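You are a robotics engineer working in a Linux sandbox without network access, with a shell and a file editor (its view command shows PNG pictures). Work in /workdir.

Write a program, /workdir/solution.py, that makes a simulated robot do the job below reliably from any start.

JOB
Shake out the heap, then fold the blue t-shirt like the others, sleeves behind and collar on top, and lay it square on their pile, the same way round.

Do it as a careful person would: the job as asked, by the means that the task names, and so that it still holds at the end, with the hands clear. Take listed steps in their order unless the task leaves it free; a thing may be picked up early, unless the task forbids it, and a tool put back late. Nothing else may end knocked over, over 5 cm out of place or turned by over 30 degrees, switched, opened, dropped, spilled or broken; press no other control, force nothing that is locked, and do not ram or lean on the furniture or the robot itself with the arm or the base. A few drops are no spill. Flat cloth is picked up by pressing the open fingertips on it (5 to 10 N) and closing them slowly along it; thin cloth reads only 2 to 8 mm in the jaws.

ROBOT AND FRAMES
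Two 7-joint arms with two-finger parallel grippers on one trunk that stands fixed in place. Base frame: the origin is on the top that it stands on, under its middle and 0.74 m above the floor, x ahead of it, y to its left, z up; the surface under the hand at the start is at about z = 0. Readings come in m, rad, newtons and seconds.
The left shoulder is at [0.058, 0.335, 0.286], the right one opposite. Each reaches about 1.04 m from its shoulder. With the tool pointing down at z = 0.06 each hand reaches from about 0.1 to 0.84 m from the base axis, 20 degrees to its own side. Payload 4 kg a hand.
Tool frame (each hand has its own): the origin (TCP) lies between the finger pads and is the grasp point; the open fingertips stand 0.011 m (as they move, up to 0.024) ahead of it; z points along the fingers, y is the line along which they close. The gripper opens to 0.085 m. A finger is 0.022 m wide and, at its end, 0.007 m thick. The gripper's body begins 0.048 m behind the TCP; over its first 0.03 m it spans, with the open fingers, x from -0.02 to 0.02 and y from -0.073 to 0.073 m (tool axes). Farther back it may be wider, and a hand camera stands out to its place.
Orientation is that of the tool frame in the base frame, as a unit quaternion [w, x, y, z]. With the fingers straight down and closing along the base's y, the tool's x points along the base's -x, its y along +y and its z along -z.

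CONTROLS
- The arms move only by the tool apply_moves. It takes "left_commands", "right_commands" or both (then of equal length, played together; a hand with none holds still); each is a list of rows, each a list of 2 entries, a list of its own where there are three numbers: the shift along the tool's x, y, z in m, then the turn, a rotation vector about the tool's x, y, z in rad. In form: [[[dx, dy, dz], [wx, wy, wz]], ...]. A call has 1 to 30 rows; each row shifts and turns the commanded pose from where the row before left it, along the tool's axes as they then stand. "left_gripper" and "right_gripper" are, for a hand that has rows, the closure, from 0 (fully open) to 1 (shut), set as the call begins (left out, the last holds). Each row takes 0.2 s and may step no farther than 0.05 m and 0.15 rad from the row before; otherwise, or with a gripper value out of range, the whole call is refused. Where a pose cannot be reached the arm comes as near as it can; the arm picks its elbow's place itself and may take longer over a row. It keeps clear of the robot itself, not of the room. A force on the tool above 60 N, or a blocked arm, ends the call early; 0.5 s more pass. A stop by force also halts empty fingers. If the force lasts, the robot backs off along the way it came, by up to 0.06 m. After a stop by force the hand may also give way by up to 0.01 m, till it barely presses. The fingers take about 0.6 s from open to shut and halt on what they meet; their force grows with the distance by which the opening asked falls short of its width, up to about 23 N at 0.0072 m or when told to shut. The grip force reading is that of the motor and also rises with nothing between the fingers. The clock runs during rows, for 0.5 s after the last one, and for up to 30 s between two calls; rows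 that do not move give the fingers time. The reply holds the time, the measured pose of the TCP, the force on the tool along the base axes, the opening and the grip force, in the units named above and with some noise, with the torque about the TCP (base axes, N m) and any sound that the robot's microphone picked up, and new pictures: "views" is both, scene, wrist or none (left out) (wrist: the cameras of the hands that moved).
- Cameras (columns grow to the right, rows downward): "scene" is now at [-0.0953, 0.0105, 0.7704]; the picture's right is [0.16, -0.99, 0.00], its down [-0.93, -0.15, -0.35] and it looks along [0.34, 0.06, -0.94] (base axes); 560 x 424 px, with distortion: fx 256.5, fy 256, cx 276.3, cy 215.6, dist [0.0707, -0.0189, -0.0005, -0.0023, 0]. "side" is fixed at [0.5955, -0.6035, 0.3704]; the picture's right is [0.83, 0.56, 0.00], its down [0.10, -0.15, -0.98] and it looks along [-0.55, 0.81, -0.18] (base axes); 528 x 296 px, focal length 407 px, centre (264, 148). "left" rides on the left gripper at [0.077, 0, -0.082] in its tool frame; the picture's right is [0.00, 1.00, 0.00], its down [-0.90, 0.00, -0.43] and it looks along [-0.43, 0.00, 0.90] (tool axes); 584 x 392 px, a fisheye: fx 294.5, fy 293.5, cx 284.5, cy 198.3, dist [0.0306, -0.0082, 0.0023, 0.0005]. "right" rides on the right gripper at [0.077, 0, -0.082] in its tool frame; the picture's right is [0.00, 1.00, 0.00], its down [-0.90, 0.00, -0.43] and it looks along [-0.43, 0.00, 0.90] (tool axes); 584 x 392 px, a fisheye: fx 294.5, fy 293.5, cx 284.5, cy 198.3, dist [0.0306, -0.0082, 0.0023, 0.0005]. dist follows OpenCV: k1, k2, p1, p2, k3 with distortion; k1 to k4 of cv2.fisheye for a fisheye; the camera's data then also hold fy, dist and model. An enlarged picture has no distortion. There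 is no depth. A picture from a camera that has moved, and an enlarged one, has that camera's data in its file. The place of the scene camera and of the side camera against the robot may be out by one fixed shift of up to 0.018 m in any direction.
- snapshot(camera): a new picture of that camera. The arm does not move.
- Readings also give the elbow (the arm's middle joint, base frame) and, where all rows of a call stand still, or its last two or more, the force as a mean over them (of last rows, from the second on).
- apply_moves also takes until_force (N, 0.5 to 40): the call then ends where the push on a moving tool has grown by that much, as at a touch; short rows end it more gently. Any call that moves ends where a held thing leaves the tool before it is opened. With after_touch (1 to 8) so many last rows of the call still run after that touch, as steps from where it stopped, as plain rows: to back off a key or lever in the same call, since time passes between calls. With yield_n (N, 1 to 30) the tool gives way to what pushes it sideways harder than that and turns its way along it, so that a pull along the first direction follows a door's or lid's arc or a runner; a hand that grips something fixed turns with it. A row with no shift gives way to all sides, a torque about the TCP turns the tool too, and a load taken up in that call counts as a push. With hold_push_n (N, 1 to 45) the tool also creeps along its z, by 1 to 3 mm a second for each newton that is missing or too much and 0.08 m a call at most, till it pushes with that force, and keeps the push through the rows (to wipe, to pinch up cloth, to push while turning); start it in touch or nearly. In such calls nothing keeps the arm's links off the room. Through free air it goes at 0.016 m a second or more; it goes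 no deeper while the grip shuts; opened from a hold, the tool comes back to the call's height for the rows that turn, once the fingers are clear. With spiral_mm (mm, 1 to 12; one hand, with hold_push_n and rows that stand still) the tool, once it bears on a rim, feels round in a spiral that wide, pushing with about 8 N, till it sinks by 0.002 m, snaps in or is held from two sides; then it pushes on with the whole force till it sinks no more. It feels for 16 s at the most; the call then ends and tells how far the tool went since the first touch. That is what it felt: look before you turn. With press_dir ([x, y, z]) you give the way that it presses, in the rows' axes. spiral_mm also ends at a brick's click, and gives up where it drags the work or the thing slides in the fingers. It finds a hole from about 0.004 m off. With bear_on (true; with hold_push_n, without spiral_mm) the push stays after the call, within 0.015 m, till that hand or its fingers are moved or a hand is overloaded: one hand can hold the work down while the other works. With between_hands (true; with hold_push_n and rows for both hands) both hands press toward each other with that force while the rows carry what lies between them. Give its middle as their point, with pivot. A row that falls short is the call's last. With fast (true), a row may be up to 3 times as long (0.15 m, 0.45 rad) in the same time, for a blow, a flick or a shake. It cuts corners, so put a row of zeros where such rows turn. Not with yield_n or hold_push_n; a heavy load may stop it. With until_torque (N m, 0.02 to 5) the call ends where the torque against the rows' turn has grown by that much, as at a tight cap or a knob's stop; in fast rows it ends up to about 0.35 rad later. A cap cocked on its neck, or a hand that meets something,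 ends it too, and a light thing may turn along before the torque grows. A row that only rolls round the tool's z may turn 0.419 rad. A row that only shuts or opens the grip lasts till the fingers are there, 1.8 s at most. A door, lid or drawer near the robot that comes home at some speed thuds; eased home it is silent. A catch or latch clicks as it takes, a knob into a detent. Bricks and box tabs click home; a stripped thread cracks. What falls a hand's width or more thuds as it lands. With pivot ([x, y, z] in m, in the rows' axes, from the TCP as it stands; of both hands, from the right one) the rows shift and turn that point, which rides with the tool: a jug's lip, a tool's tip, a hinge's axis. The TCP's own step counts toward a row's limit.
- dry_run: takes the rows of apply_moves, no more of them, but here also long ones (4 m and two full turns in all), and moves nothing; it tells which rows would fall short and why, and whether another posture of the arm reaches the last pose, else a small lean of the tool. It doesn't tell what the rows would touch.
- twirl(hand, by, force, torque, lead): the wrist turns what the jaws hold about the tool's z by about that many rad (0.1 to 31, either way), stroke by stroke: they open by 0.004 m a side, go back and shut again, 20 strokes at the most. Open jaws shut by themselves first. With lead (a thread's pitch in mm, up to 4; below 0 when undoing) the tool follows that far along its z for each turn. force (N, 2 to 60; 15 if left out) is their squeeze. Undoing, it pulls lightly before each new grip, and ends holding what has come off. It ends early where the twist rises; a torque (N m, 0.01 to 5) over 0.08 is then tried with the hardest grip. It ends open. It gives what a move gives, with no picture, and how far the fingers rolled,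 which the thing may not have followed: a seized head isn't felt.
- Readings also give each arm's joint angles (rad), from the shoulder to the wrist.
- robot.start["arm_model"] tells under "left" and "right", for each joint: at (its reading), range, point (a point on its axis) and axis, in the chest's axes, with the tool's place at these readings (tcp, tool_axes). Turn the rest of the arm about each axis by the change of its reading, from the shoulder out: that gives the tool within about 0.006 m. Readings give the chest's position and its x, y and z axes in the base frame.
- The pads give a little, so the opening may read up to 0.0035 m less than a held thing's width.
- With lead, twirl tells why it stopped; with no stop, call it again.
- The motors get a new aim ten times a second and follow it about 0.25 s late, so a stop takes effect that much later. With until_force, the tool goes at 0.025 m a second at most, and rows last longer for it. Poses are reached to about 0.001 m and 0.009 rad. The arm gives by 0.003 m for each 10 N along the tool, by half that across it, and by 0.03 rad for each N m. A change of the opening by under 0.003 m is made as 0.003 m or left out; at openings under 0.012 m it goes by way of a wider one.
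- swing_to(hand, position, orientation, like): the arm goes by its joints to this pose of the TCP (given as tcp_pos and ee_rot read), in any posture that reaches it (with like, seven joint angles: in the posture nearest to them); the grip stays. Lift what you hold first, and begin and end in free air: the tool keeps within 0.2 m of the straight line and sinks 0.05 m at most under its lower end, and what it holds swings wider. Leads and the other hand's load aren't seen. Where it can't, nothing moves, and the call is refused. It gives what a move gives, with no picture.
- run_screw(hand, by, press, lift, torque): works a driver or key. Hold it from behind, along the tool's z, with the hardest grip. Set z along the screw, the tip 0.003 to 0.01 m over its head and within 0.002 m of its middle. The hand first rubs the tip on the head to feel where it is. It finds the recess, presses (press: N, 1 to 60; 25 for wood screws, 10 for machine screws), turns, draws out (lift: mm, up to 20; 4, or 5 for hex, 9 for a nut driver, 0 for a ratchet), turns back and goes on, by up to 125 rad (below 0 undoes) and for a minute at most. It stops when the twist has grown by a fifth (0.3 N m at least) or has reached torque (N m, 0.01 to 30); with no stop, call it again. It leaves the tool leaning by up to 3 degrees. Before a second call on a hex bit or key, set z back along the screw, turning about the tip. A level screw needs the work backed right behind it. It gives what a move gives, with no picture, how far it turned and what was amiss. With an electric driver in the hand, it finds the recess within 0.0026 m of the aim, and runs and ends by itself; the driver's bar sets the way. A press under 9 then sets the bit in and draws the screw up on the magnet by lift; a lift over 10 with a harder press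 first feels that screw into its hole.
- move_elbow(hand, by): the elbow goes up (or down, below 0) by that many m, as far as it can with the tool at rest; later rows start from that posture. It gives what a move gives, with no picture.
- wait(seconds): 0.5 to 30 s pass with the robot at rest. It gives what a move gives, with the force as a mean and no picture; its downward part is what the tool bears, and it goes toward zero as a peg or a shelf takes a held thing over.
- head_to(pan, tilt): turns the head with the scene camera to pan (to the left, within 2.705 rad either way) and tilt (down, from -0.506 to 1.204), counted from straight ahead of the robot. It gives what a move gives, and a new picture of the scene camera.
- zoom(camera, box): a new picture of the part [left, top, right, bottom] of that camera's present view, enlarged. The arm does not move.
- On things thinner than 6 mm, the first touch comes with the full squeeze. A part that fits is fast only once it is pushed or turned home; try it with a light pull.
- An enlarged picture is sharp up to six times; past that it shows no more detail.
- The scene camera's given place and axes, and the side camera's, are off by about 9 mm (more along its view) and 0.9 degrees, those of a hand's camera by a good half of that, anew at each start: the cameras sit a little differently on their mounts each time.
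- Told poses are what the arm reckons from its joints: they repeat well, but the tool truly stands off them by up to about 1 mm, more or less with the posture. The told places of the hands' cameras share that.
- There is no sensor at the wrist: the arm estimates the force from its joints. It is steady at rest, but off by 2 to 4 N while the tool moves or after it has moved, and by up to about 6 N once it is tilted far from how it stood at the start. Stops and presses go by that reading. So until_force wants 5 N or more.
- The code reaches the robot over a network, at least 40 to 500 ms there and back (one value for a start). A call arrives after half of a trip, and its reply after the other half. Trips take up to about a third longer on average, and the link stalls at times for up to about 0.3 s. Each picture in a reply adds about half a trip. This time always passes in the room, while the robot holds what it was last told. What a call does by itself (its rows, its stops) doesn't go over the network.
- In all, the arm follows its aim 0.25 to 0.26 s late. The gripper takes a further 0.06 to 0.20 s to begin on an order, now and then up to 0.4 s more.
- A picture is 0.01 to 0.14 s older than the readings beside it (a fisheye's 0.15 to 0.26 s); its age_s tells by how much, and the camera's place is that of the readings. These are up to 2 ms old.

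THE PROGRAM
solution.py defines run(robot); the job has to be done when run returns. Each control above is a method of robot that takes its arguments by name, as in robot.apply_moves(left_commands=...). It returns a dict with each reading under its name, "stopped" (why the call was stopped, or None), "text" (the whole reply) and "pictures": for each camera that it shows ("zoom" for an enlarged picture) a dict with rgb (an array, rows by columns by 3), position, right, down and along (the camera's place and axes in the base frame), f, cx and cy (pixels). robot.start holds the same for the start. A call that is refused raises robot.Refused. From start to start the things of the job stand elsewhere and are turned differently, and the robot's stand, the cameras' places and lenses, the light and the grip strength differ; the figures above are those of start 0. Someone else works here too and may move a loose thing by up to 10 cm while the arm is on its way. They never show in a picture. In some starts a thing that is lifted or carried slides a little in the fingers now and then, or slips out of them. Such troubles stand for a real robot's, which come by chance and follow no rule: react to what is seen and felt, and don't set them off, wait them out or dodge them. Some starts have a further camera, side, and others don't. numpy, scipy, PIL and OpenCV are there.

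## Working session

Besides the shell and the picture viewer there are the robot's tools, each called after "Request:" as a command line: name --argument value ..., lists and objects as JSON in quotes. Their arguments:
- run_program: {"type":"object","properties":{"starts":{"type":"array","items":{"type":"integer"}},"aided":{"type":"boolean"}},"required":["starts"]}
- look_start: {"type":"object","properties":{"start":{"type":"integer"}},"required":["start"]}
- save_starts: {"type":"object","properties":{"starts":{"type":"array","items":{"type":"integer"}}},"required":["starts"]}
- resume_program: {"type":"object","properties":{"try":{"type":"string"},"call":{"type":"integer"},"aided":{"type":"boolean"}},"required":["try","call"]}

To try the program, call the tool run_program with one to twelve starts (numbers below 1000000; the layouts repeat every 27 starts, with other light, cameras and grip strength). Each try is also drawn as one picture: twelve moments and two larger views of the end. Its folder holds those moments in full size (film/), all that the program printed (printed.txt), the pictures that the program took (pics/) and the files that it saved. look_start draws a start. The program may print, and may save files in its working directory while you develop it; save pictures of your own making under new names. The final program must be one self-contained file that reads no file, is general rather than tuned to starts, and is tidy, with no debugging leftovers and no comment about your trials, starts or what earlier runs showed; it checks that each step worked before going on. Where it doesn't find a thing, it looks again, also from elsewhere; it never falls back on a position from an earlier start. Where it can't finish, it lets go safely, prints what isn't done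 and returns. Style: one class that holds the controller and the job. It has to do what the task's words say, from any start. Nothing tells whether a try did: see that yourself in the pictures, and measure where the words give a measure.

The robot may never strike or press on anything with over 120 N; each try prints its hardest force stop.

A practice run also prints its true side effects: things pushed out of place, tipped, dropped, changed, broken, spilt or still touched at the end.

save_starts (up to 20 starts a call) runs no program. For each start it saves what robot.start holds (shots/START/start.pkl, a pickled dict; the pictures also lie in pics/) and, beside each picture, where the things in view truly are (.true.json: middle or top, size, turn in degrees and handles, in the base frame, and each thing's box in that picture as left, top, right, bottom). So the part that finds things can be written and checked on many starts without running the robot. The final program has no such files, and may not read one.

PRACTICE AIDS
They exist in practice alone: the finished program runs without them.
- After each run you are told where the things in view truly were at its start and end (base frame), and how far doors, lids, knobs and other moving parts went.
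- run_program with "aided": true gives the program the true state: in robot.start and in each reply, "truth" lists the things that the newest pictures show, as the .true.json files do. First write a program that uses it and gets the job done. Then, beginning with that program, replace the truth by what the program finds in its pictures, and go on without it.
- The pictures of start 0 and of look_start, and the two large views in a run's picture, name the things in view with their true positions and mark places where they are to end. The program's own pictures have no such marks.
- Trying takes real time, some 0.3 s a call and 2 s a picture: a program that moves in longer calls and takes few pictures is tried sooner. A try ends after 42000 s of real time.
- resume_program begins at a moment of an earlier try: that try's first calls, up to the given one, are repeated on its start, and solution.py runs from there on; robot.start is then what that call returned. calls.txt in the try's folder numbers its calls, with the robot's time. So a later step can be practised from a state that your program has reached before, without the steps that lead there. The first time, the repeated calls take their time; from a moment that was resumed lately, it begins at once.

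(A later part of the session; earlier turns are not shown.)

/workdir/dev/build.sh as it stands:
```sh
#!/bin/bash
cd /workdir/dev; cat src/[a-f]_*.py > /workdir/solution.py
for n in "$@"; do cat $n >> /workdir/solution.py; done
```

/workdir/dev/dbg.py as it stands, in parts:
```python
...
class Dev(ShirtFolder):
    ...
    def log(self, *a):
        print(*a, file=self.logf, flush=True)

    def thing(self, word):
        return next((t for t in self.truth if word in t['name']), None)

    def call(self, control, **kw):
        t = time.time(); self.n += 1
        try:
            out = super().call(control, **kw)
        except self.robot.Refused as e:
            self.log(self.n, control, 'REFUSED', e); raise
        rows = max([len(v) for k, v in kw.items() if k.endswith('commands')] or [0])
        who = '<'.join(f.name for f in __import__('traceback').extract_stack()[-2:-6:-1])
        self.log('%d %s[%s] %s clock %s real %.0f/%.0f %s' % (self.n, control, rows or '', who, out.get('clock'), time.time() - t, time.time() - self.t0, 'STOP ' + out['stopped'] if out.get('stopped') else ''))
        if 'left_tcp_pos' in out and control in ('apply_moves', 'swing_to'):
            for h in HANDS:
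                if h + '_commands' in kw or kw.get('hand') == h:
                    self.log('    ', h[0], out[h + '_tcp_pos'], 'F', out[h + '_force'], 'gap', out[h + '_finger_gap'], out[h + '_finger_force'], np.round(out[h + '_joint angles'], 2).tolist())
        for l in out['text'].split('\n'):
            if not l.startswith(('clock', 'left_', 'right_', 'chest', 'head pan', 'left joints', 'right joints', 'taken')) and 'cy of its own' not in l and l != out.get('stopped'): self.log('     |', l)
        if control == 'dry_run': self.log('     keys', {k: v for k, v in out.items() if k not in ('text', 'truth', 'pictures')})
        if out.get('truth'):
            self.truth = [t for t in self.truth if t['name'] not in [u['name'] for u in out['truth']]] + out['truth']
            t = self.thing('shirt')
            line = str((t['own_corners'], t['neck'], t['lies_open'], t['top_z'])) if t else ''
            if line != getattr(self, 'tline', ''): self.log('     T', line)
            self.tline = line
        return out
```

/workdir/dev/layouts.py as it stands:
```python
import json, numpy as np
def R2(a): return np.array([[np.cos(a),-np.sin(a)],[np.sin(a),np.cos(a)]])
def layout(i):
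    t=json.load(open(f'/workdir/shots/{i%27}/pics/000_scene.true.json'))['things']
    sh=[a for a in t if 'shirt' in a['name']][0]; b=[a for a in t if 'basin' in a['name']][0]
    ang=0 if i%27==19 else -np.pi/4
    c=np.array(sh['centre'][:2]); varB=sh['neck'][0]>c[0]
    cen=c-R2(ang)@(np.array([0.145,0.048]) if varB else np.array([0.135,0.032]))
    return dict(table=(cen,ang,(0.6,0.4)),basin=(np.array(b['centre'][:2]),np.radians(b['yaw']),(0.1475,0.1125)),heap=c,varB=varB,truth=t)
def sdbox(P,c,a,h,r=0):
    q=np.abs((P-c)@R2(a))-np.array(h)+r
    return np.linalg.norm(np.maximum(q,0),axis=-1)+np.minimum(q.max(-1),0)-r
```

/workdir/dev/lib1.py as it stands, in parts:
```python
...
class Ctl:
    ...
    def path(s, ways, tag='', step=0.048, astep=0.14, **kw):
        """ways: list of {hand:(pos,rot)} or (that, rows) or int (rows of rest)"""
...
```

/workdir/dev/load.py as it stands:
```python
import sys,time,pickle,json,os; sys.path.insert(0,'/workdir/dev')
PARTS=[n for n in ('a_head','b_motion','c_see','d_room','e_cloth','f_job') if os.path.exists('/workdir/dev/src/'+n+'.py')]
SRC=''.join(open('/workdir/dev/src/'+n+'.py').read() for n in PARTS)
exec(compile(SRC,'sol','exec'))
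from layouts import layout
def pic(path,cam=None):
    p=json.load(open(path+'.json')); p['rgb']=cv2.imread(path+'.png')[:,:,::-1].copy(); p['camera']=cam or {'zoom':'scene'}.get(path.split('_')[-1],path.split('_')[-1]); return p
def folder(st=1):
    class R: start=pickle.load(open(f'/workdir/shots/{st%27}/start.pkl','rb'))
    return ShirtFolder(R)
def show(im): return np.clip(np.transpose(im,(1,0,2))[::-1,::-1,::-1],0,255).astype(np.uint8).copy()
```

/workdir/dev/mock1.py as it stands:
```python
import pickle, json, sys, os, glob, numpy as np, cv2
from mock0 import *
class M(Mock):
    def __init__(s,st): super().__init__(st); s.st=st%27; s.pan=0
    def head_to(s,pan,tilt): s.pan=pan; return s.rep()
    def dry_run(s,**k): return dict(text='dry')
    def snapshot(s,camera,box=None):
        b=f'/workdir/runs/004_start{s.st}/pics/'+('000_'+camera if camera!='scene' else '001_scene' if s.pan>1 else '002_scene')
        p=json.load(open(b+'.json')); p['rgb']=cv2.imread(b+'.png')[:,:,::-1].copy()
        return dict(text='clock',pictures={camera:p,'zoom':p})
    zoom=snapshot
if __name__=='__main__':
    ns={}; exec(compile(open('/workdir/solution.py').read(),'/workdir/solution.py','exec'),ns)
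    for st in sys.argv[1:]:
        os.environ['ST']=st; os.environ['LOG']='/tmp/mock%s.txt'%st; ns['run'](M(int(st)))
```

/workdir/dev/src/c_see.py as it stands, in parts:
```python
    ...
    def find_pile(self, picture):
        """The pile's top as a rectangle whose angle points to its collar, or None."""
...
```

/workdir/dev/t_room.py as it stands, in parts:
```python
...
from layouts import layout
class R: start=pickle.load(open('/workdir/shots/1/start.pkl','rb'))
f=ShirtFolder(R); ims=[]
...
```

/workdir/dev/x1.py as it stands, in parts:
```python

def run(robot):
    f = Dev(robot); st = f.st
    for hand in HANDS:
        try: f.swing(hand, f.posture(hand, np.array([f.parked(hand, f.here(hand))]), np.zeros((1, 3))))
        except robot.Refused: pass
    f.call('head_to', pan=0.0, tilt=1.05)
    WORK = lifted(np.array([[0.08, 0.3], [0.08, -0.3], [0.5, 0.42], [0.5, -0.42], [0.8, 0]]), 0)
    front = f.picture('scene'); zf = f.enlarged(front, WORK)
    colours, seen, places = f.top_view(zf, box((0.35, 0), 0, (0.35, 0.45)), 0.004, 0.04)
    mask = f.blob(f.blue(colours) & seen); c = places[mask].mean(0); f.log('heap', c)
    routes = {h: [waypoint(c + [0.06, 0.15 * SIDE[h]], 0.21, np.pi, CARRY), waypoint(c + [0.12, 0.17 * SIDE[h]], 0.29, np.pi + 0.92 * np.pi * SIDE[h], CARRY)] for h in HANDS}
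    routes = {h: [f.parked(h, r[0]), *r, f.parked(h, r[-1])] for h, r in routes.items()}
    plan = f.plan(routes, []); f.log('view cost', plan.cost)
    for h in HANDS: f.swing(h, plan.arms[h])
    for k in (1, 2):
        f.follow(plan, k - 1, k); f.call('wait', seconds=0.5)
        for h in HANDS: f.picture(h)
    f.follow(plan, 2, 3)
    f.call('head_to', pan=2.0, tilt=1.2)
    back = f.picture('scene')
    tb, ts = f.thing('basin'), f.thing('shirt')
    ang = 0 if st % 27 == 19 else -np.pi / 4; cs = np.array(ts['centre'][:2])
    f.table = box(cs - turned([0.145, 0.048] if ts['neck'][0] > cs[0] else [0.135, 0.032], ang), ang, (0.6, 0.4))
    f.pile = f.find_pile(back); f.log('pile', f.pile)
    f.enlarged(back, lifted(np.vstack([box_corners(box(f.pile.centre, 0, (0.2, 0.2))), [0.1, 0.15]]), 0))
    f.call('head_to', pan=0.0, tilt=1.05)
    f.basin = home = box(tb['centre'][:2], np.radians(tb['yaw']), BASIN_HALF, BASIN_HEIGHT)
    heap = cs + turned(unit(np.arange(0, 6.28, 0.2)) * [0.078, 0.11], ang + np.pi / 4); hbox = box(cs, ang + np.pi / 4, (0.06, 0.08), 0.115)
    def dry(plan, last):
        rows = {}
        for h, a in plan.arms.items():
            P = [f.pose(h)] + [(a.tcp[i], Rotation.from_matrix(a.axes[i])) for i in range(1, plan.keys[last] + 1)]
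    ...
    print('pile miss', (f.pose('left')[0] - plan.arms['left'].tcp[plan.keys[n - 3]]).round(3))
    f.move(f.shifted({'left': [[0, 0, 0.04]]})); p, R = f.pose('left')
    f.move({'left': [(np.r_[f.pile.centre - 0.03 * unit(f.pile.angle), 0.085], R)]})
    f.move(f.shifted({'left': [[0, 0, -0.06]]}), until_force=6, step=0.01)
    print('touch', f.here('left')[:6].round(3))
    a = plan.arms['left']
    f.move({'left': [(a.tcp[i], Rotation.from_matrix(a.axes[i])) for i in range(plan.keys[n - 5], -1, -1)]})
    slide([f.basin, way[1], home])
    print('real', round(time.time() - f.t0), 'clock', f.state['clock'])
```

Request:
run_program --starts '[27,47,34,36,127,52,33,30,38,28,51,41]' --aided true

```text
start 27: the program crashed; ended at 12 s after 4 calls; force stops 0; side effects: none; picture: runs/006_start27/film.png
truly, at the start (base frame, m): blue t-shirt middle [0.154, 0.104, 0.033], its own corners (two of the hem, then the upper outer ends) [[0.204, 0.051, 0.002], [0.155, 0.092, 0.002], [0.193, 0.202, 0.001], [0.138, 0.008, 0.001]], the middle of its top edge [0.102, 0.179, 0.002], 20% lying open; washing basin middle [0.519, 0.055, 0.043], turned -48.0 degrees
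truly, at the end (base frame, m): blue t-shirt middle [0.154, 0.104, 0.033], its own corners (two of the hem, then the upper outer ends) [[0.204, 0.051, 0.002], [0.155, 0.092, 0.002], [0.193, 0.202, 0.001], [0.138, 0.008, 0.001]], the middle of its top edge [0.102, 0.179, 0.002], 20% lying open
Traceback (most recent call last):
  File "solution.py", line 688, in run
    front = f.picture('scene'); zf = f.enlarged(front, WORK)
                                     ~~~~~~~~~~^^^^^^^^^^^^^
  File "solution.py", line 309, in enlarged
    pixels = self.project(picture, np.asarray(around, float))
  File "solution.py", line 324, in project
    k = picture.get("dist") or [0] * 5
        ^^^^^^^^^^^^^^^^^^^^^^^^^^^^^^
ValueError: The truth value of an array with more than one element is ambiguous. Use a.any() or a.all()

start 47: the program crashed; ended at 12 s after 4 calls; force stops 0; side effects: none; picture: runs/006_start47/film.png
truly, at the start (base frame, m): blue t-shirt middle [0.154, 0.104, 0.033], its own corners (two of the hem, then the upper outer ends) [[0.204, 0.051, 0.002], [0.155, 0.092, 0.002], [0.193, 0.202, 0.001], [0.138, 0.008, 0.001]], the middle of its top edge [0.102, 0.179, 0.002], 20% lying open; washing basin middle [0.51, 0.021, 0.043], turned -39.0 degrees
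truly, at the end (base frame, m): blue t-shirt middle [0.154, 0.104, 0.033], its own corners (two of the hem, then the upper outer ends) [[0.204, 0.051, 0.002], [0.155, 0.092, 0.002], [0.193, 0.202, 0.001], [0.138, 0.008, 0.001]], the middle of its top edge [0.102, 0.179, 0.002], 20% lying open
Traceback (most recent call last):
  File "solution.py", line 688, in run
    front = f.picture('scene'); zf = f.enlarged(front, WORK)
                                     ~~~~~~~~~~^^^^^^^^^^^^^
  File "solution.py", line 309, in enlarged
    pixels = self.project(picture, np.asarray(around, float))
  File "solution.py", line 324, in project
    k = picture.get("dist") or [0] * 5
        ^^^^^^^^^^^^^^^^^^^^^^^^^^^^^^
ValueError: The truth value of an array with more than one element is ambiguous. Use a.any() or a.all()

start 34: the program crashed; ended at 10 s after 4 calls; force stops 0; side effects: none; picture: runs/006_start34/film.png
truly, at the start (base frame, m): blue t-shirt middle [0.26, -0.214, 0.033], its own corners (two of the hem, then the upper outer ends) [[0.311, -0.268, 0.002], [0.261, -0.226, 0.002], [0.299, -0.116, 0.001], [0.245, -0.31, 0.001]], the middle of its top edge [0.209, -0.139, 0.002], 20% lying open; washing basin middle [0.613, -0.278, 0.043], turned -55.0 degrees
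truly, at the end (base frame, m): blue t-shirt middle [0.26, -0.214, 0.033], its own corners (two of the hem, then the upper outer ends) [[0.311, -0.268, 0.002], [0.261, -0.226, 0.002], [0.299, -0.116, 0.001], [0.245, -0.31, 0.001]], the middle of its top edge [0.209, -0.139, 0.002], 20% lying open
Traceback (most recent call last):
  File "solution.py", line 688, in run
    front = f.picture('scene'); zf = f.enlarged(front, WORK)
                                     ~~~~~~~~~~^^^^^^^^^^^^^
  File "solution.py", line 309, in enlarged
    pixels = self.project(picture, np.asarray(around, float))
  File "solution.py", line 324, in project
    k = picture.get("dist") or [0] * 5
        ^^^^^^^^^^^^^^^^^^^^^^^^^^^^^^
ValueError: The truth value of an array with more than one element is ambiguous. Use a.any() or a.all()

start 36: the program crashed; ended at 10 s after 4 calls; force stops 0; side effects: none; picture: runs/006_start36/film.png
truly, at the start (base frame, m): blue t-shirt middle [0.224, -0.108, 0.033], its own corners (two of the hem, then the upper outer ends) [[0.275, -0.161, 0.002], [0.226, -0.12, 0.002], [0.263, -0.01, 0.001], [0.209, -0.204, 0.001]], the middle of its top edge [0.173, -0.033, 0.002], 20% lying open; washing basin middle [0.58, -0.195, 0.043], turned -54.0 degrees
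truly, at the end (base frame, m): blue t-shirt middle [0.224, -0.108, 0.033], its own corners (two of the hem, then the upper outer ends) [[0.275, -0.161, 0.002], [0.226, -0.12, 0.002], [0.263, -0.01, 0.001], [0.209, -0.204, 0.001]], the middle of its top edge [0.173, -0.033, 0.002], 20% lying open
Traceback (most recent call last):
  File "solution.py", line 688, in run
    front = f.picture('scene'); zf = f.enlarged(front, WORK)
                                     ~~~~~~~~~~^^^^^^^^^^^^^
  File "solution.py", line 309, in enlarged
    pixels = self.project(picture, np.asarray(around, float))
  File "solution.py", line 324, in project
    k = picture.get("dist") or [0] * 5
        ^^^^^^^^^^^^^^^^^^^^^^^^^^^^^^
ValueError: The truth value of an array with more than one element is ambiguous. Use a.any() or a.all()

start 127: the program crashed; ended at 10 s after 4 calls; force stops 0; side effects: none; picture: runs/006_start127/film.png
truly, at the start (base frame, m): blue t-shirt middle [0.245, 0.048, 0.033], its own corners (two of the hem, then the upper outer ends) [[0.171, 0.05, 0.002], [0.235, 0.055, 0.002], [0.286, -0.049, 0.001], [0.188, 0.126, 0.001]], the middle of its top edge [0.334, 0.031, 0.002], 20% lying open; washing basin middle [0.526, 0.241, 0.043], turned 10.0 degrees
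truly, at the end (base frame, m): blue t-shirt middle [0.245, 0.048, 0.033], its own corners (two of the hem, then the upper outer ends) [[0.171, 0.05, 0.002], [0.235, 0.055, 0.002], [0.286, -0.049, 0.001], [0.188, 0.126, 0.001]], the middle of its top edge [0.334, 0.031, 0.002], 20% lying open
Traceback (most recent call last):
  File "solution.py", line 688, in run
    front = f.picture('scene'); zf = f.enlarged(front, WORK)
                                     ~~~~~~~~~~^^^^^^^^^^^^^
  File "solution.py", line 309, in enlarged
    pixels = self.project(picture, np.asarray(around, float))
  File "solution.py", line 324, in project
    k = picture.get("dist") or [0] * 5
        ^^^^^^^^^^^^^^^^^^^^^^^^^^^^^^
ValueError: The truth value of an array with more than one element is ambiguous. Use a.any() or a.all()

start 52: the program crashed; ended at 15 s after 4 calls; force stops 0; side effects: none; picture: runs/006_start52/film.png
truly, at the start (base frame, m): blue t-shirt middle [0.172, 0.037, 0.033], its own corners (two of the hem, then the upper outer ends) [[0.121, 0.091, 0.002], [0.17, 0.049, 0.002], [0.133, -0.06, 0.001], [0.187, 0.133, 0.001]], the middle of its top edge [0.223, -0.038, 0.002], 20% lying open; washing basin middle [0.515, -0.023, 0.043], turned -41.0 degrees
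truly, at the end (base frame, m): blue t-shirt middle [0.172, 0.037, 0.033], its own corners (two of the hem, then the upper outer ends) [[0.121, 0.091, 0.002], [0.17, 0.049, 0.002], [0.133, -0.06, 0.001], [0.187, 0.133, 0.001]], the middle of its top edge [0.223, -0.038, 0.002], 20% lying open
Traceback (most recent call last):
  File "solution.py", line 688, in run
    front = f.picture('scene'); zf = f.enlarged(front, WORK)
                                     ~~~~~~~~~~^^^^^^^^^^^^^
  File "solution.py", line 309, in enlarged
    pixels = self.project(picture, np.asarray(around, float))
  File "solution.py", line 324, in project
    k = picture.get("dist") or [0] * 5
        ^^^^^^^^^^^^^^^^^^^^^^^^^^^^^^
ValueError: The truth value of an array with more than one element is ambiguous. Use a.any() or a.all()

start 33: the program crashed; ended at 10 s after 4 calls; force stops 0; side effects: none; picture: runs/006_start33/film.png
truly, at the start (base frame, m): blue t-shirt middle [0.154, -0.179, 0.033], its own corners (two of the hem, then the upper outer ends) [[0.204, -0.232, 0.002], [0.155, -0.191, 0.002], [0.193, -0.081, 0.001], [0.138, -0.275, 0.001]], the middle of its top edge [0.102, -0.104, 0.002], 20% lying open; washing basin middle [0.512, -0.25, 0.043], turned -35.0 degrees
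truly, at the end (base frame, m): blue t-shirt middle [0.154, -0.179, 0.033], its own corners (two of the hem, then the upper outer ends) [[0.204, -0.232, 0.002], [0.155, -0.191, 0.002], [0.193, -0.081, 0.001], [0.138, -0.275, 0.001]], the middle of its top edge [0.102, -0.104, 0.002], 20% lying open
Traceback (most recent call last):
  File "solution.py", line 688, in run
    front = f.picture('scene'); zf = f.enlarged(front, WORK)
                                     ~~~~~~~~~~^^^^^^^^^^^^^
  File "solution.py", line 309, in enlarged
    pixels = self.project(picture, np.asarray(around, float))
  File "solution.py", line 324, in project
    k = picture.get("dist") or [0] * 5
        ^^^^^^^^^^^^^^^^^^^^^^^^^^^^^^
ValueError: The truth value of an array with more than one element is ambiguous. Use a.any() or a.all()

start 30: the program crashed; ended at 12 s after 4 calls; force stops 0; side effects: none; picture: runs/006_start30/film.png
truly, at the start (base frame, m): blue t-shirt middle [0.207, -0.139, 0.033], its own corners (two of the hem, then the upper outer ends) [[0.156, -0.086, 0.002], [0.206, -0.127, 0.002], [0.168, -0.237, 0.001], [0.222, -0.043, 0.001]], the middle of its top edge [0.258, -0.215, 0.002], 20% lying open; washing basin middle [0.53, -0.187, 0.043], turned -36.0 degrees
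truly, at the end (base frame, m): blue t-shirt middle [0.207, -0.139, 0.033], its own corners (two of the hem, then the upper outer ends) [[0.156, -0.086, 0.002], [0.206, -0.127, 0.002], [0.168, -0.237, 0.001], [0.222, -0.043, 0.001]], the middle of its top edge [0.258, -0.215, 0.002], 20% lying open
Traceback (most recent call last):
  File "solution.py", line 688, in run
    front = f.picture('scene'); zf = f.enlarged(front, WORK)
                                     ~~~~~~~~~~^^^^^^^^^^^^^
  File "solution.py", line 309, in enlarged
    pixels = self.project(picture, np.asarray(around, float))
  File "solution.py", line 324, in project
    k = picture.get("dist") or [0] * 5
        ^^^^^^^^^^^^^^^^^^^^^^^^^^^^^^
ValueError: The truth value of an array with more than one element is ambiguous. Use a.any() or a.all()

start 38: the program crashed; ended at 12 s after 4 calls; force stops 0; side effects: none; picture: runs/006_start38/film.png
truly, at the start (base frame, m): blue t-shirt middle [0.154, 0.033, 0.033], its own corners (two of the hem, then the upper outer ends) [[0.204, -0.02, 0.002], [0.155, 0.021, 0.002], [0.193, 0.131, 0.001], [0.138, -0.063, 0.001]], the middle of its top edge [0.102, 0.109, 0.002], 20% lying open; washing basin middle [0.507, -0.021, 0.043], turned -44.0 degrees
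truly, at the end (base frame, m): blue t-shirt middle [0.154, 0.033, 0.033], its own corners (two of the hem, then the upper outer ends) [[0.204, -0.02, 0.002], [0.155, 0.021, 0.002], [0.193, 0.131, 0.001], [0.138, -0.063, 0.001]], the middle of its top edge [0.102, 0.109, 0.002], 20% lying open
Traceback (most recent call last):
  File "solution.py", line 688, in run
    front = f.picture('scene'); zf = f.enlarged(front, WORK)
                                     ~~~~~~~~~~^^^^^^^^^^^^^
  File "solution.py", line 309, in enlarged
    pixels = self.project(picture, np.asarray(around, float))
  File "solution.py", line 324, in project
    k = picture.get("dist") or [0] * 5
        ^^^^^^^^^^^^^^^^^^^^^^^^^^^^^^
ValueError: The truth value of an array with more than one element is ambiguous. Use a.any() or a.all()

start 28: the program crashed; ended at 9 s after 4 calls; force stops 0; side effects: none; picture: runs/006_start28/film.png
truly, at the start (base frame, m): blue t-shirt middle [0.224, 0.033, 0.033], its own corners (two of the hem, then the upper outer ends) [[0.275, -0.02, 0.002], [0.226, 0.021, 0.002], [0.263, 0.131, 0.001], [0.209, -0.063, 0.001]], the middle of its top edge [0.173, 0.109, 0.002], 20% lying open; washing basin middle [0.584, -0.014, 0.043], turned -43.0 degrees
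truly, at the end (base frame, m): blue t-shirt middle [0.224, 0.033, 0.033], its own corners (two of the hem, then the upper outer ends) [[0.275, -0.02, 0.002], [0.226, 0.021, 0.002], [0.263, 0.131, 0.001], [0.209, -0.063, 0.001]], the middle of its top edge [0.173, 0.109, 0.002], 20% lying open; folded yellow t-shirt middle [-0.128, 0.458, 0.031], turned -46.0 degrees; folded white t-shirt middle [-0.127, 0.459, 0.01], turned -47.0 degrees
Traceback (most recent call last):
  File "solution.py", line 688, in run
    front = f.picture('scene'); zf = f.enlarged(front, WORK)
                                     ~~~~~~~~~~^^^^^^^^^^^^^
  File "solution.py", line 309, in enlarged
    pixels = self.project(picture, np.asarray(around, float))
  File "solution.py", line 324, in project
    k = picture.get("dist") or [0] * 5
        ^^^^^^^^^^^^^^^^^^^^^^^^^^^^^^
ValueError: The truth value of an array with more than one element is ambiguous. Use a.any() or a.all()

start 51: the program crashed; ended at 11 s after 4 calls; force stops 0; side effects: none; picture: runs/006_start51/film.png
truly, at the start (base frame, m): blue t-shirt middle [0.295, -0.179, 0.033], its own corners (two of the hem, then the upper outer ends) [[0.346, -0.232, 0.002], [0.297, -0.191, 0.002], [0.334, -0.081, 0.001], [0.28, -0.275, 0.001]], the middle of its top edge [0.244, -0.104, 0.002], 20% lying open; washing basin middle [0.636, -0.237, 0.043], turned -55.0 degrees
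truly, at the end (base frame, m): blue t-shirt middle [0.295, -0.179, 0.033], its own corners (two of the hem, then the upper outer ends) [[0.346, -0.232, 0.002], [0.297, -0.191, 0.002], [0.334, -0.081, 0.001], [0.28, -0.275, 0.001]], the middle of its top edge [0.244, -0.104, 0.002], 20% lying open
Traceback (most recent call last):
  File "solution.py", line 688, in run
    front = f.picture('scene'); zf = f.enlarged(front, WORK)
                                     ~~~~~~~~~~^^^^^^^^^^^^^
  File "solution.py", line 309, in enlarged
    pixels = self.project(picture, np.asarray(around, float))
  File "solution.py", line 324, in project
    k = picture.get("dist") or [0] * 5
        ^^^^^^^^^^^^^^^^^^^^^^^^^^^^^^
ValueError: The truth value of an array with more than one element is ambiguous. Use a.any() or a.all()

start 41: the program crashed; ended at 10 s after 4 calls; force stops 0; side effects: none; picture: runs/006_start41/film.png
truly, at the start (base frame, m): blue t-shirt middle [0.224, 0.033, 0.033], its own corners (two of the hem, then the upper outer ends) [[0.275, -0.02, 0.002], [0.226, 0.021, 0.002], [0.263, 0.131, 0.001], [0.209, -0.063, 0.001]], the middle of its top edge [0.173, 0.109, 0.002], 20% lying open; washing basin middle [0.588, -0.06, 0.043], turned -47.0 degrees
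truly, at the end (base frame, m): blue t-shirt middle [0.224, 0.033, 0.033], its own corners (two of the hem, then the upper outer ends) [[0.275, -0.02, 0.002], [0.226, 0.021, 0.002], [0.263, 0.131, 0.001], [0.209, -0.063, 0.001]], the middle of its top edge [0.173, 0.109, 0.002], 20% lying open; folded yellow t-shirt middle [-0.133, 0.425, 0.031], turned -12.0 degrees
Traceback (most recent call last):
  File "solution.py", line 688, in run
    front = f.picture('scene'); zf = f.enlarged(front, WORK)
                                     ~~~~~~~~~~^^^^^^^^^^^^^
  File "solution.py", line 309, in enlarged
    pixels = self.project(picture, np.asarray(around, float))
  File "solution.py", line 324, in project
    k = picture.get("dist") or [0] * 5
        ^^^^^^^^^^^^^^^^^^^^^^^^^^^^^^
ValueError: The truth value of an array with more than one element is ambiguous. Use a.any() or a.all()
```

```bash
cd /workdir/dev; sed -i 's/k = picture.get("dist") or \[0\] \* 5/k = picture.get("dist", np.zeros(5))/' src/c_see.py
python3 - <<'E'
import pickle
S=pickle.load(open('/workdir/shots/1/start.pkl','rb'))
print({k:type(v).__name__ for k,v in S['pictures']['left'].items()}); print({k:type(v).__name__ for k,v in S.items()})
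s=open('mock1.py').read()
s=s.replace("p=json.load(open(b+'.json')); ","p={k:np.array(v) if isinstance(v,list) else v for k,v in json.load(open(b+'.json')).items()}; ")
open('mock1.py','w').write(s)
s=open('x1.py').read().replace('def run(robot):\n    f = Dev(robot); st = f.st','def trial(f, robot):\n    st = f.st')
s=s.replace("f.pile = f.find_pile(back); f.log('pile', f.pile)","f.pile = f.find_pile(back); f.log('pile', f.pile); f.log('PT', [t for t in f.truth if 'folded' in t['name']])")
s=s.replace("    print('real'","    f.log('PT', [t for t in f.truth if 'folded' in t['name']])\n    print('real'").replace("f.thing('shirt')","f.thing('blue')")
open('x1.py','w').write(s)
s=open('dbg.py').read().replace("self.thing('shirt')","self.thing('blue t')")
s+='''

def run(robot):
    f = Dev(robot)
    try:
        trial(f, robot)
    except Exception as e:
        import traceback; f.log(traceback.format_exc()); print('ERR', repr(e)[:150], traceback.extract_tb(e.__traceback__)[-1].lineno)
'''
open('dbg.py','w').write(s)
s=open('x1.py').read().replace("f.thing('blue')","f.thing('blue t')"); open('x1.py','w').write(s)
E
./build.sh dbg.py x1.py;  OMP_NUM_THREADS=1 python3 mock1.py 0 | tail -2; cat ../runs/006_start28/log.txt; rm -rf ../runs/006_*
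```

```text
{'position': 'ndarray', 'right': 'ndarray', 'down': 'ndarray', 'along': 'ndarray', 'f': 'float', 'cx': 'float', 'cy': 'float', 'fy': 'float', 'dist': 'ndarray', 'model': 'str', 'age_s': 'float', 'rgb': 'ndarray'}
{'stopped': 'NoneType', 'text': 'str', 'clock': 'float', 'left_tcp_pos': 'list', 'left_ee_rot': 'list', 'left_force': 'list', 'left_wrist_torque': 'list', 'left_finger_gap': 'float', 'left_finger_force': 'float', 'left_joint angles': 'list', 'left_elbow': 'list', 'right_tcp_pos': 'list', 'right_ee_rot': 'list', 'right_force': 'list', 'right_wrist_torque': 'list', 'right_finger_gap': 'float', 'right_finger_force': 'float', 'right_joint angles': 'list', 'right_elbow': 'list', 'chest position': 'list', 'chest axes': 'list', 'head pan, tilt': 'list', 'pictures': 'dict', 'arm_model': 'dict'}
basin err [0. 0.] 0.0
real 5 clock 105.0
1 swing_to[] swing<run<<module><_run_code clock 4.4 real 8/8 
     l [0.1699, 0.5799, 0.3038] F [0.4, -0.7, -1.2] gap 0.0852 0.2 [-1.26, -0.06, -0.09, 1.93, -0.0, 1.27, 2.61]
     T ([[0.275, -0.02, 0.002], [0.226, 0.021, 0.002], [0.263, 0.131, 0.001], [0.209, -0.063, 0.001]], [0.173, 0.109, 0.002], 0.2, 0.116)
2 swing_to[] swing<run<<module><_run_code clock 8.1 real 9/17 
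     r [0.1698, -0.5805, 0.304] F [0.4, 0.0, -2.1] gap 0.0852 0.1 [-1.05, -0.07, 0.11, 1.94, 0.0, 1.27, 2.6]
3 head_to[] run<<module><_run_code<_run_module_as_main clock 9.2 real 5/22 
4 snapshot[] picture<run<<module><_run_code clock None real 1/23 
```

Request:
run_program --starts '[27,34,36,127,52,33]' --aided true

```text
start 27: the program ran to its end; ended at 174 s after 59 calls; force stops 0; side effects: none; picture: runs/007_start27/film.png
truly, at the start (base frame, m): blue t-shirt middle [0.154, 0.104, 0.033], its own corners (two of the hem, then the upper outer ends) [[0.204, 0.051, 0.002], [0.155, 0.092, 0.002], [0.193, 0.202, 0.001], [0.138, 0.008, 0.001]], the middle of its top edge [0.102, 0.179, 0.002], 20% lying open; washing basin middle [0.519, 0.055, 0.043], turned -48.0 degrees
truly, at the end (base frame, m): blue t-shirt middle [0.154, 0.104, 0.033], its own corners (two of the hem, then the upper outer ends) [[0.204, 0.051, 0.002], [0.155, 0.092, 0.002], [0.193, 0.202, 0.001], [0.138, 0.008, 0.001]], the middle of its top edge [0.102, 0.179, 0.002], 20% lying open
basin err [ 0.    -0.003] 0.0
pile miss [0.    0.001 0.001]
touch [-0.171  0.417  0.045  4.961 -0.467  0.024]
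basin err [-0.004  0.   ] 0.0
real 513 clock 172.9

start 34: the program ran to its end; ended at 166 s after 60 calls; force stops 0; side effects: none; picture: runs/007_start34/film.png
truly, at the start (base frame, m): blue t-shirt middle [0.26, -0.214, 0.033], its own corners (two of the hem, then the upper outer ends) [[0.311, -0.268, 0.002], [0.261, -0.226, 0.002], [0.299, -0.116, 0.001], [0.245, -0.31, 0.001]], the middle of its top edge [0.209, -0.139, 0.002], 20% lying open; washing basin middle [0.613, -0.278, 0.043], turned -55.0 degrees
truly, at the end (base frame, m): blue t-shirt middle [0.26, -0.214, 0.033], its own corners (two of the hem, then the upper outer ends) [[0.311, -0.268, 0.002], [0.261, -0.226, 0.002], [0.299, -0.116, 0.001], [0.245, -0.31, 0.001]], the middle of its top edge [0.209, -0.139, 0.002], 20% lying open
basin err [-0.    -0.003] 0.0
pile miss [-0.  0.  0.]
touch [-0.156  0.167  0.039 -1.178 -0.476 -0.195]
basin err [-0.002 -0.001] 0.0
real 487 clock 165.7

start 36: the program ran to its end; ended at 155 s after 59 calls; force stops 0; side effects: none; picture: runs/007_start36/film.png
truly, at the start (base frame, m): blue t-shirt middle [0.224, -0.108, 0.033], its own corners (two of the hem, then the upper outer ends) [[0.275, -0.161, 0.002], [0.226, -0.12, 0.002], [0.263, -0.01, 0.001], [0.209, -0.204, 0.001]], the middle of its top edge [0.173, -0.033, 0.002], 20% lying open; washing basin middle [0.58, -0.195, 0.043], turned -54.0 degrees
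truly, at the end (base frame, m): blue t-shirt middle [0.224, -0.108, 0.033], its own corners (two of the hem, then the upper outer ends) [[0.275, -0.161, 0.002], [0.226, -0.12, 0.002], [0.263, -0.01, 0.001], [0.209, -0.204, 0.001]], the middle of its top edge [0.173, -0.033, 0.002], 20% lying open
basin err [-0.     0.005] 0.0
pile miss [0.    0.001 0.   ]
touch [-0.12   0.132  0.046 -0.174 -0.377 -0.376]
basin err [-0.004  0.002] 0.0
real 472 clock 154.8

start 127: the program ran to its end; ended at 146 s after 59 calls; force stops 0; side effects: none; picture: runs/007_start127/film.png
truly, at the start (base frame, m): blue t-shirt middle [0.245, 0.048, 0.033], its own corners (two of the hem, then the upper outer ends) [[0.171, 0.05, 0.002], [0.235, 0.055, 0.002], [0.286, -0.049, 0.001], [0.188, 0.126, 0.001]], the middle of its top edge [0.334, 0.031, 0.002], 20% lying open; washing basin middle [0.526, 0.241, 0.043], turned 10.0 degrees
truly, at the end (base frame, m): blue t-shirt middle [0.245, 0.048, 0.033], its own corners (two of the hem, then the upper outer ends) [[0.171, 0.05, 0.002], [0.235, 0.055, 0.002], [0.286, -0.049, 0.001], [0.188, 0.126, 0.001]], the middle of its top edge [0.334, 0.031, 0.002], 20% lying open
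basin err [-0.004  0.003] -0.02
pile miss [ 0.001 -0.001 -0.   ]
touch [-0.198  0.112  0.04   0.413 -0.132 -0.221]
basin err [-0.003  0.003] 0.0
real 425 clock 145.7

start 52: the program ran to its end; ended at 171 s after 60 calls; force stops 0; side effects: none; picture: runs/007_start52/film.png
truly, at the start (base frame, m): blue t-shirt middle [0.172, 0.037, 0.033], its own corners (two of the hem, then the upper outer ends) [[0.121, 0.091, 0.002], [0.17, 0.049, 0.002], [0.133, -0.06, 0.001], [0.187, 0.133, 0.001]], the middle of its top edge [0.223, -0.038, 0.002], 20% lying open; washing basin middle [0.515, -0.023, 0.043], turned -41.0 degrees
truly, at the end (base frame, m): blue t-shirt middle [0.172, 0.037, 0.033], its own corners (two of the hem, then the upper outer ends) [[0.121, 0.091, 0.002], [0.17, 0.049, 0.002], [0.133, -0.06, 0.001], [0.187, 0.133, 0.001]], the middle of its top edge [0.223, -0.038, 0.002], 20% lying open
basin err [-0.003  0.004] -0.02
pile miss [ 0.    -0.001  0.   ]
touch [-0.183  0.404  0.043  5.992 -0.144 -0.507]
basin err [ 0.    -0.003] -0.02
real 500 clock 171.1

start 33: the program ran to its end; ended at 150 s after 59 calls; force stops 0; side effects: none; picture: runs/007_start33/film.png
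truly, at the start (base frame, m): blue t-shirt middle [0.154, -0.179, 0.033], its own corners (two of the hem, then the upper outer ends) [[0.204, -0.232, 0.002], [0.155, -0.191, 0.002], [0.193, -0.081, 0.001], [0.138, -0.275, 0.001]], the middle of its top edge [0.102, -0.104, 0.002], 20% lying open; washing basin middle [0.512, -0.25, 0.043], turned -35.0 degrees
truly, at the end (base frame, m): blue t-shirt middle [0.154, -0.179, 0.033], its own corners (two of the hem, then the upper outer ends) [[0.204, -0.232, 0.002], [0.155, -0.191, 0.002], [0.193, -0.081, 0.001], [0.138, -0.275, 0.001]], the middle of its top edge [0.102, -0.104, 0.002], 20% lying open
basin err [-0.002  0.002] 0.0
pile miss [ 0.002 -0.002 -0.001]
touch [-0.278  0.163  0.043 -0.825 -0.382 -0.347]
basin err [-0.003  0.   ] 0.0
real 453 clock 149.2
```

```bash
cd /workdir; grep -v -E '^     (l|r) ' runs/007_start52/log.txt | sed 's/<trial<run<<module>//; s/<trial<run//' | cut -c1-420 | head -90; for s in 27 34 36 127 33; do echo == $s; grep -E 'STOP|REFUSED|\|' runs/007_start$s/log.txt | cut -c1-300; done; ls runs/007_start52/pics/*.png | xargs -n1 basename | tr '\n' ' '
```

```text
1 swing_to[] swing clock 9.1 real 20/20 
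     T ([[0.121, 0.091, 0.002], [0.17, 0.049, 0.002], [0.133, -0.06, 0.001], [0.187, 0.133, 0.001]], [0.223, -0.038, 0.002], 0.2, 0.116)
2 swing_to[] swing clock 13.1 real 12/31 
3 head_to[] trial<run<<module><_run_code clock 14.3 real 4/35 
4 snapshot[] picture clock None real 2/37 
5 zoom[] enlarged clock None real 1/38 
heap [0.17003949 0.02160279]
view cost 6.914991727382661
6 swing_to[] swing clock 25.3 real 28/66 
7 swing_to[] swing clock 36.0 real 27/93 
8 apply_moves[16] move<follow clock 40.2 real 11/104 
9 wait[] trial<run<<module><_run_code clock 41.3 real 3/107 
10 snapshot[] picture clock None real 3/110 
11 snapshot[] picture clock None real 3/112 
12 apply_moves[20] move<follow clock 46.2 real 11/123 
13 wait[] trial<run<<module><_run_code clock 47.3 real 2/125 
14 snapshot[] picture clock None real 3/128 
15 snapshot[] picture clock None real 2/130 
16 apply_moves[12] move<follow clock 50.9 real 7/138 
17 head_to[] trial<run<<module><_run_code clock 53.3 real 6/143 
18 snapshot[] picture clock None real 1/144 
pile namespace(centre=array([-0.17824313,  0.42123988]), angle=np.float64(1.2828170002158323), half=array([0.10725, 0.0885 ]), height=0.035)
PT []
19 zoom[] enlarged clock None real 2/146 
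20 head_to[] trial<run<<module><_run_code clock 56.2 real 6/152 
basin plan ('right',) 0.0 [(array([ 0.515, -0.023]), np.float64(-0.72)), (array([ 0.561, -0.111]), np.float64(-2.36)), (array([ 0.179, -0.493]), np.float64(-2.36))]
21 swing_to[] swing<slide clock 70.8 real 33/187 
22 dry_run[18] dry<slide clock None real 1/188 
     | every row is in reach
     keys {'stopped': None, 'every row is in reach': ''}
23 apply_moves[18] move<follow<slide<trial clock 75.9 real 12/200 
24 snapshot[] slide clock None real 3/203 
25 snapshot[] slide clock None real 1/204 
26 apply_moves[3] move<follow<slide<trial clock 77.5 real 3/207 
27 apply_moves[1] move<slide clock 79.6 real 7/214 
B {'name': 'washing basin', 'centre': [0.513, -0.025, 0.043], 'size': [0.295, 0.225, 0.085], 'yaw': -41.0, 'tilt': 0, 'foot_top_z': [0.0, 0.085]}
28 apply_moves[21] move<follow<slide<trial clock 85.2 real 22/236 
B {'name': 'washing basin', 'centre': [0.558, -0.108, 0.043], 'size': [0.295, 0.225, 0.085], 'yaw': -135.0, 'tilt': 0, 'foot_top_z': [0.0, 0.085]}
29 apply_moves[20] move<follow<slide<trial clock 90.6 real 21/258 
B {'name': 'washing basin', 'centre': [0.176, -0.488, 0.043], 'size': [0.295, 0.225, 0.085], 'yaw': -136.0, 'tilt': 0, 'foot_top_z': [0.0, 0.087]}
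30 apply_moves[9] move<follow<slide<trial clock 93.6 real 8/265 
31 snapshot[] picture<slide clock None real 1/266 
32 zoom[] enlarged<slide clock None real 1/268 
B {'name': 'washing basin', 'centre': [0.176, -0.489, 0.043], 'size': [0.295, 0.225, 0.085], 'yaw': -136.0, 'tilt': 0, 'foot_top_z': [0.0, 0.085]}
heap plan 6.142762460312167
33 apply_moves[1] move clock 95.6 real 4/272 
34 swing_to[] swing clock 98.3 real 6/277 
35 swing_to[] swing clock 104.3 real 13/291 
36 dry_run[7] dry clock None real 1/292 
     | every row is in reach
     keys {'stopped': None, 'every row is in reach': ''}
pile plan 19.586777489491652
37 swing_to[] swing clock 109.5 real 11/303 
38 dry_run[26] dry clock None real 1/303 
     | every row is in reach
     keys {'stopped': None, 'every row is in reach': ''}
39 apply_moves[30] move<follow clock 116.6 real 17/321 
40 apply_moves[24] move<follow clock 122.0 real 14/334 
41 snapshot[] picture clock None real 2/337 
42 apply_moves[9] move<follow clock 124.7 real 10/347 
43 apply_moves[1] move clock 125.7 real 3/349 
44 apply_moves[2] move clock 126.7 real 3/352 
45 apply_moves[7] move clock 128.5 real 6/358 STOP stopped in row 4 (left hand): the force on the tool changed by as much as was asked; the commanded pose now lies on the row's line, as far along as the tool got
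46 apply_moves[30] move clock 135.1 real 18/375 
47 apply_moves[30] move clock 142.5 real 22/397 
48 apply_moves[1] move clock 144.1 real 4/402 
basin plan ('right',) 0.0 [(array([ 0.176, -0.489]), np.float64(-2.37)), (array([ 0.561, -0.111]), np.float64(-2.36)), (array([ 0.515, -0.023]), np.float64(-0.72))]
49 swing_to[] swing<slide clock 150.7 real 17/419 
50 dry_run[18] dry<slide clock None real 1/420 
     | every row is in reach
     keys {'stopped': None, 'every row is in reach': ''}
51 apply_moves[4] move<follow<slide<trial clock 152.2 real 4/424 
52 snapshot[] slide clock None real 2/427 
53 snapshot[] slide clock None real 1/428 
54 apply_moves[3] move<follow<slide<trial clock 153.7 real 3/432 
55 apply_moves[1] move<slide clock 155.7 real 6/438 
B {'name': 'washing basin', 'centre': [0.174, -0.486, 0.043], 'size': [0.295, 0.225, 0.085], 'yaw': -136.0, 'tilt': 0, 'foot_top_z': [0.0, 0.085]}
56 apply_moves[20] move<follow<slide<trial clock 160.3 real 21/459 
B {'name': 'washing basin', 'centre': [0.559, -0.113, 0.043], 'size': [0.295, 0.225, 0.085], 'yaw': -135.0, 'tilt': 0, 'foot_top_z': [0.0, 0.085]}
57 apply_moves[21] move<follow<slide<trial clock 165.2 real 21/480 
B {'name': 'washing basin', 'centre': [0.515, -0.026, 0.043], 'size': [0.295, 0.225, 0.085], 'yaw': -42.0, 'tilt': 0, 'foot_top_z': [0.0, 0.085]}
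58 apply_moves[23] move<follow<slide<trial clock 171.1 real 16/497 
59 snapshot[] picture<slide clock None real 2/498 
60 zoom[] enlarged<slide clock None real 2/500 
B {'name': 'washing basin', 'centre': [0.515, -0.026, 0.043], 'size': [0.295, 0.225, 0.085], 'yaw': -42.0, 'tilt': 0, 'foot_top_z': [0.0, 0.085]}
PT [{'name': 'folded yellow t-shirt', 'centre': [-0.188, 0.416, 0.031], 'size': [0.189, 0.229, 0.021], 'yaw': -16.0, 'tilt': 0, 'foot_top_z': [0.02, 0.041]}, {'name': 'folded white t-shirt', 'centre': [-0.186, 0.415, 0.01], 'size': [0.189, 0.229, 0.021], 'yaw': -18.0, 'tilt': 0, 'foot_top_z': [-0.002, 0.022]}]
== 27
     | every row is in reach
     | every row is in reach
     | every row is in reach
45 apply_moves[7] move<trial<run<<module> clock 133.0 real 6/381 STOP stopped in row 3 (left hand): the force on the tool changed by as much as was asked; the commanded pose now lies on the row's line, as far along as the tool got
     | every row is in reach
== 34
     | every row is in reach
     | every row is in reach
     | every row is in reach
45 apply_moves[7] move<trial<run<<module> clock 124.2 real 7/349 STOP stopped in row 4 (left hand): the force on the tool changed by as much as was asked; the commanded pose now lies on the row's line, as far along as the tool got
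     | every row is in reach
== 36
     | every row is in reach
     | every row is in reach
     | every row is in reach
45 apply_moves[7] move<trial<run<<module> clock 119.7 real 6/343 STOP stopped in row 3 (left hand): the force on the tool changed by as much as was asked; the commanded pose now lies on the row's line, as far along as the tool got
     | every row is in reach
== 127
     | every row is in reach
     | every row is in reach
     | left hand would fall short: row 21, 22 (row 21: the arm would meet the robot's body; short by 0.064 m and 0.785 rad; another posture of the arm reaches the last pose)
45 apply_moves[7] move<trial<run<<module> clock 109.2 real 7/309 STOP stopped in row 4 (left hand): the force on the tool changed by as much as was asked; the commanded pose now lies on the row's line, as far along as the tool got
     | every row is in reach
== 33
     | every row is in reach
     | every row is in reach
     | every row is in reach
45 apply_moves[7] move<trial<run<<module> clock 112.5 real 6/328 STOP stopped in row 4 (left hand): the force on the tool changed by as much as was asked; the commanded pose now lies on the row's line, as far along as the tool got
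     | every row is in reach
000_left.png 000_right.png 000_scene.png 000_side.png 004_scene.png 005_scene.png 006_zoom.png 014_left.png 015_right.png 019_left.png 020_right.png 022_scene.png 023_scene.png 024_zoom.png 025_scene.png 031_right.png 032_scene.png 035_scene.png 036_scene.png 038_scene.png 039_zoom.png 050_left.png 051_left.png 051_scene.png 064_right.png 065_scene.png 068_scene.png 069_scene.png 071_scene.png 072_zoom.png 
```

```bash
cd /workdir; grep -h '^PT' runs/007_*/log.txt | grep -v '\[\]' | sed "s/'name': //g; s/'tilt': 0, //g" | cut -c1-330; cd dev; cat >> load.py <<'E'
import glob,ast
def pics(run):
    return [n[:-4] for n in sorted(glob.glob(f'/workdir/runs/{run}/pics/*.png')) if not os.path.basename(n).startswith('000')]
def survey7(st):
    N=pics(f'007_start{st}'); Z=[n for n in N if n.endswith('zoom')]; S=[n for n in N if n.endswith('scene')]; W=[n for n in N if n.endswith(('left','right'))]
    before=lambda z: [s for s in S if s<z][-1]
    PT=[ast.literal_eval(l[3:]) for l in open(f'/workdir/runs/007_start{st}/log.txt') if l.startswith('PT')][-1]
    B=[ast.literal_eval(l[2:]) for l in open(f'/workdir/runs/007_start{st}/log.txt') if l.startswith('B ')]
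    return SimpleNamespace(front=pic(before(Z[0])),zf=pic(Z[0]),back=pic(before(Z[1])),zb=pic(Z[1]),wr=[pic(w) for w in W[:4]],aside=pic(before(Z[2])),za=pic(Z[2]),hover=[pic(W[4]),pic(W[-1])],pw=pic(W[5]),PT=PT,Ba=B[3])
E
cat > t_v.py <<'E'
from load import *
rows=[]
for st in (27,33):
    D=survey7(st)
    rows.append(np.hstack([cv2.resize(p['rgb'],(480,340)) for p in (D.front,D.zf,D.zb,D.za)]))
    rows.append(np.hstack([cv2.resize(p['rgb'],(480,322)) for p in D.wr]))
cv2.imwrite('/workdir/pics/t.png',np.vstack(rows)[:,:,::-1])
E
python3 t_v.py
```

```text
PT [{'folded yellow t-shirt', 'centre': [-0.21, 0.124, 0.029], 'size': [0.189, 0.229, 0.021], 'yaw': 23.0, 'foot_top_z': [0.018, 0.039]}, {'folded white t-shirt', 'centre': [-0.21, 0.125, 0.01], 'size': [0.189, 0.229, 0.021], 'yaw': 22.0, 'foot_top_z': [-0.002, 0.022]}]
PT [{'folded yellow t-shirt', 'centre': [-0.158, 0.428, 0.031], 'size': [0.189, 0.229, 0.021], 'yaw': -75.0, 'foot_top_z': [0.021, 0.042]}, {'folded white t-shirt', 'centre': [-0.162, 0.431, 0.01], 'size': [0.189, 0.229, 0.021], 'yaw': -76.0, 'foot_top_z': [-0.002, 0.022]}]
PT [{'folded yellow t-shirt', 'centre': [-0.25, 0.172, 0.031], 'size': [0.189, 0.229, 0.021], 'yaw': -49.0, 'foot_top_z': [0.02, 0.041]}, {'folded white t-shirt', 'centre': [-0.247, 0.171, 0.01], 'size': [0.189, 0.229, 0.021], 'yaw': -50.0, 'foot_top_z': [-0.002, 0.022]}]
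PT [{'folded yellow t-shirt', 'centre': [-0.129, 0.165, 0.031], 'size': [0.189, 0.229, 0.021], 'yaw': -68.0, 'foot_top_z': [0.021, 0.042]}, {'folded white t-shirt', 'centre': [-0.131, 0.167, 0.01], 'size': [0.189, 0.229, 0.021], 'yaw': -69.0, 'foot_top_z': [-0.002, 0.022]}]
PT [{'folded yellow t-shirt', 'centre': [-0.125, 0.17, 0.031], 'size': [0.189, 0.229, 0.021], 'yaw': -10.0, 'foot_top_z': [0.02, 0.041]}, {'folded white t-shirt', 'centre': [-0.124, 0.168, 0.01], 'size': [0.189, 0.229, 0.021], 'yaw': -11.0, 'foot_top_z': [-0.002, 0.022]}]
PT [{'folded yellow t-shirt', 'centre': [-0.188, 0.416, 0.031], 'size': [0.189, 0.229, 0.021], 'yaw': -16.0, 'foot_top_z': [0.02, 0.041]}, {'folded white t-shirt', 'centre': [-0.186, 0.415, 0.01], 'size': [0.189, 0.229, 0.021], 'yaw': -18.0, 'foot_top_z': [-0.002, 0.022]}]
```

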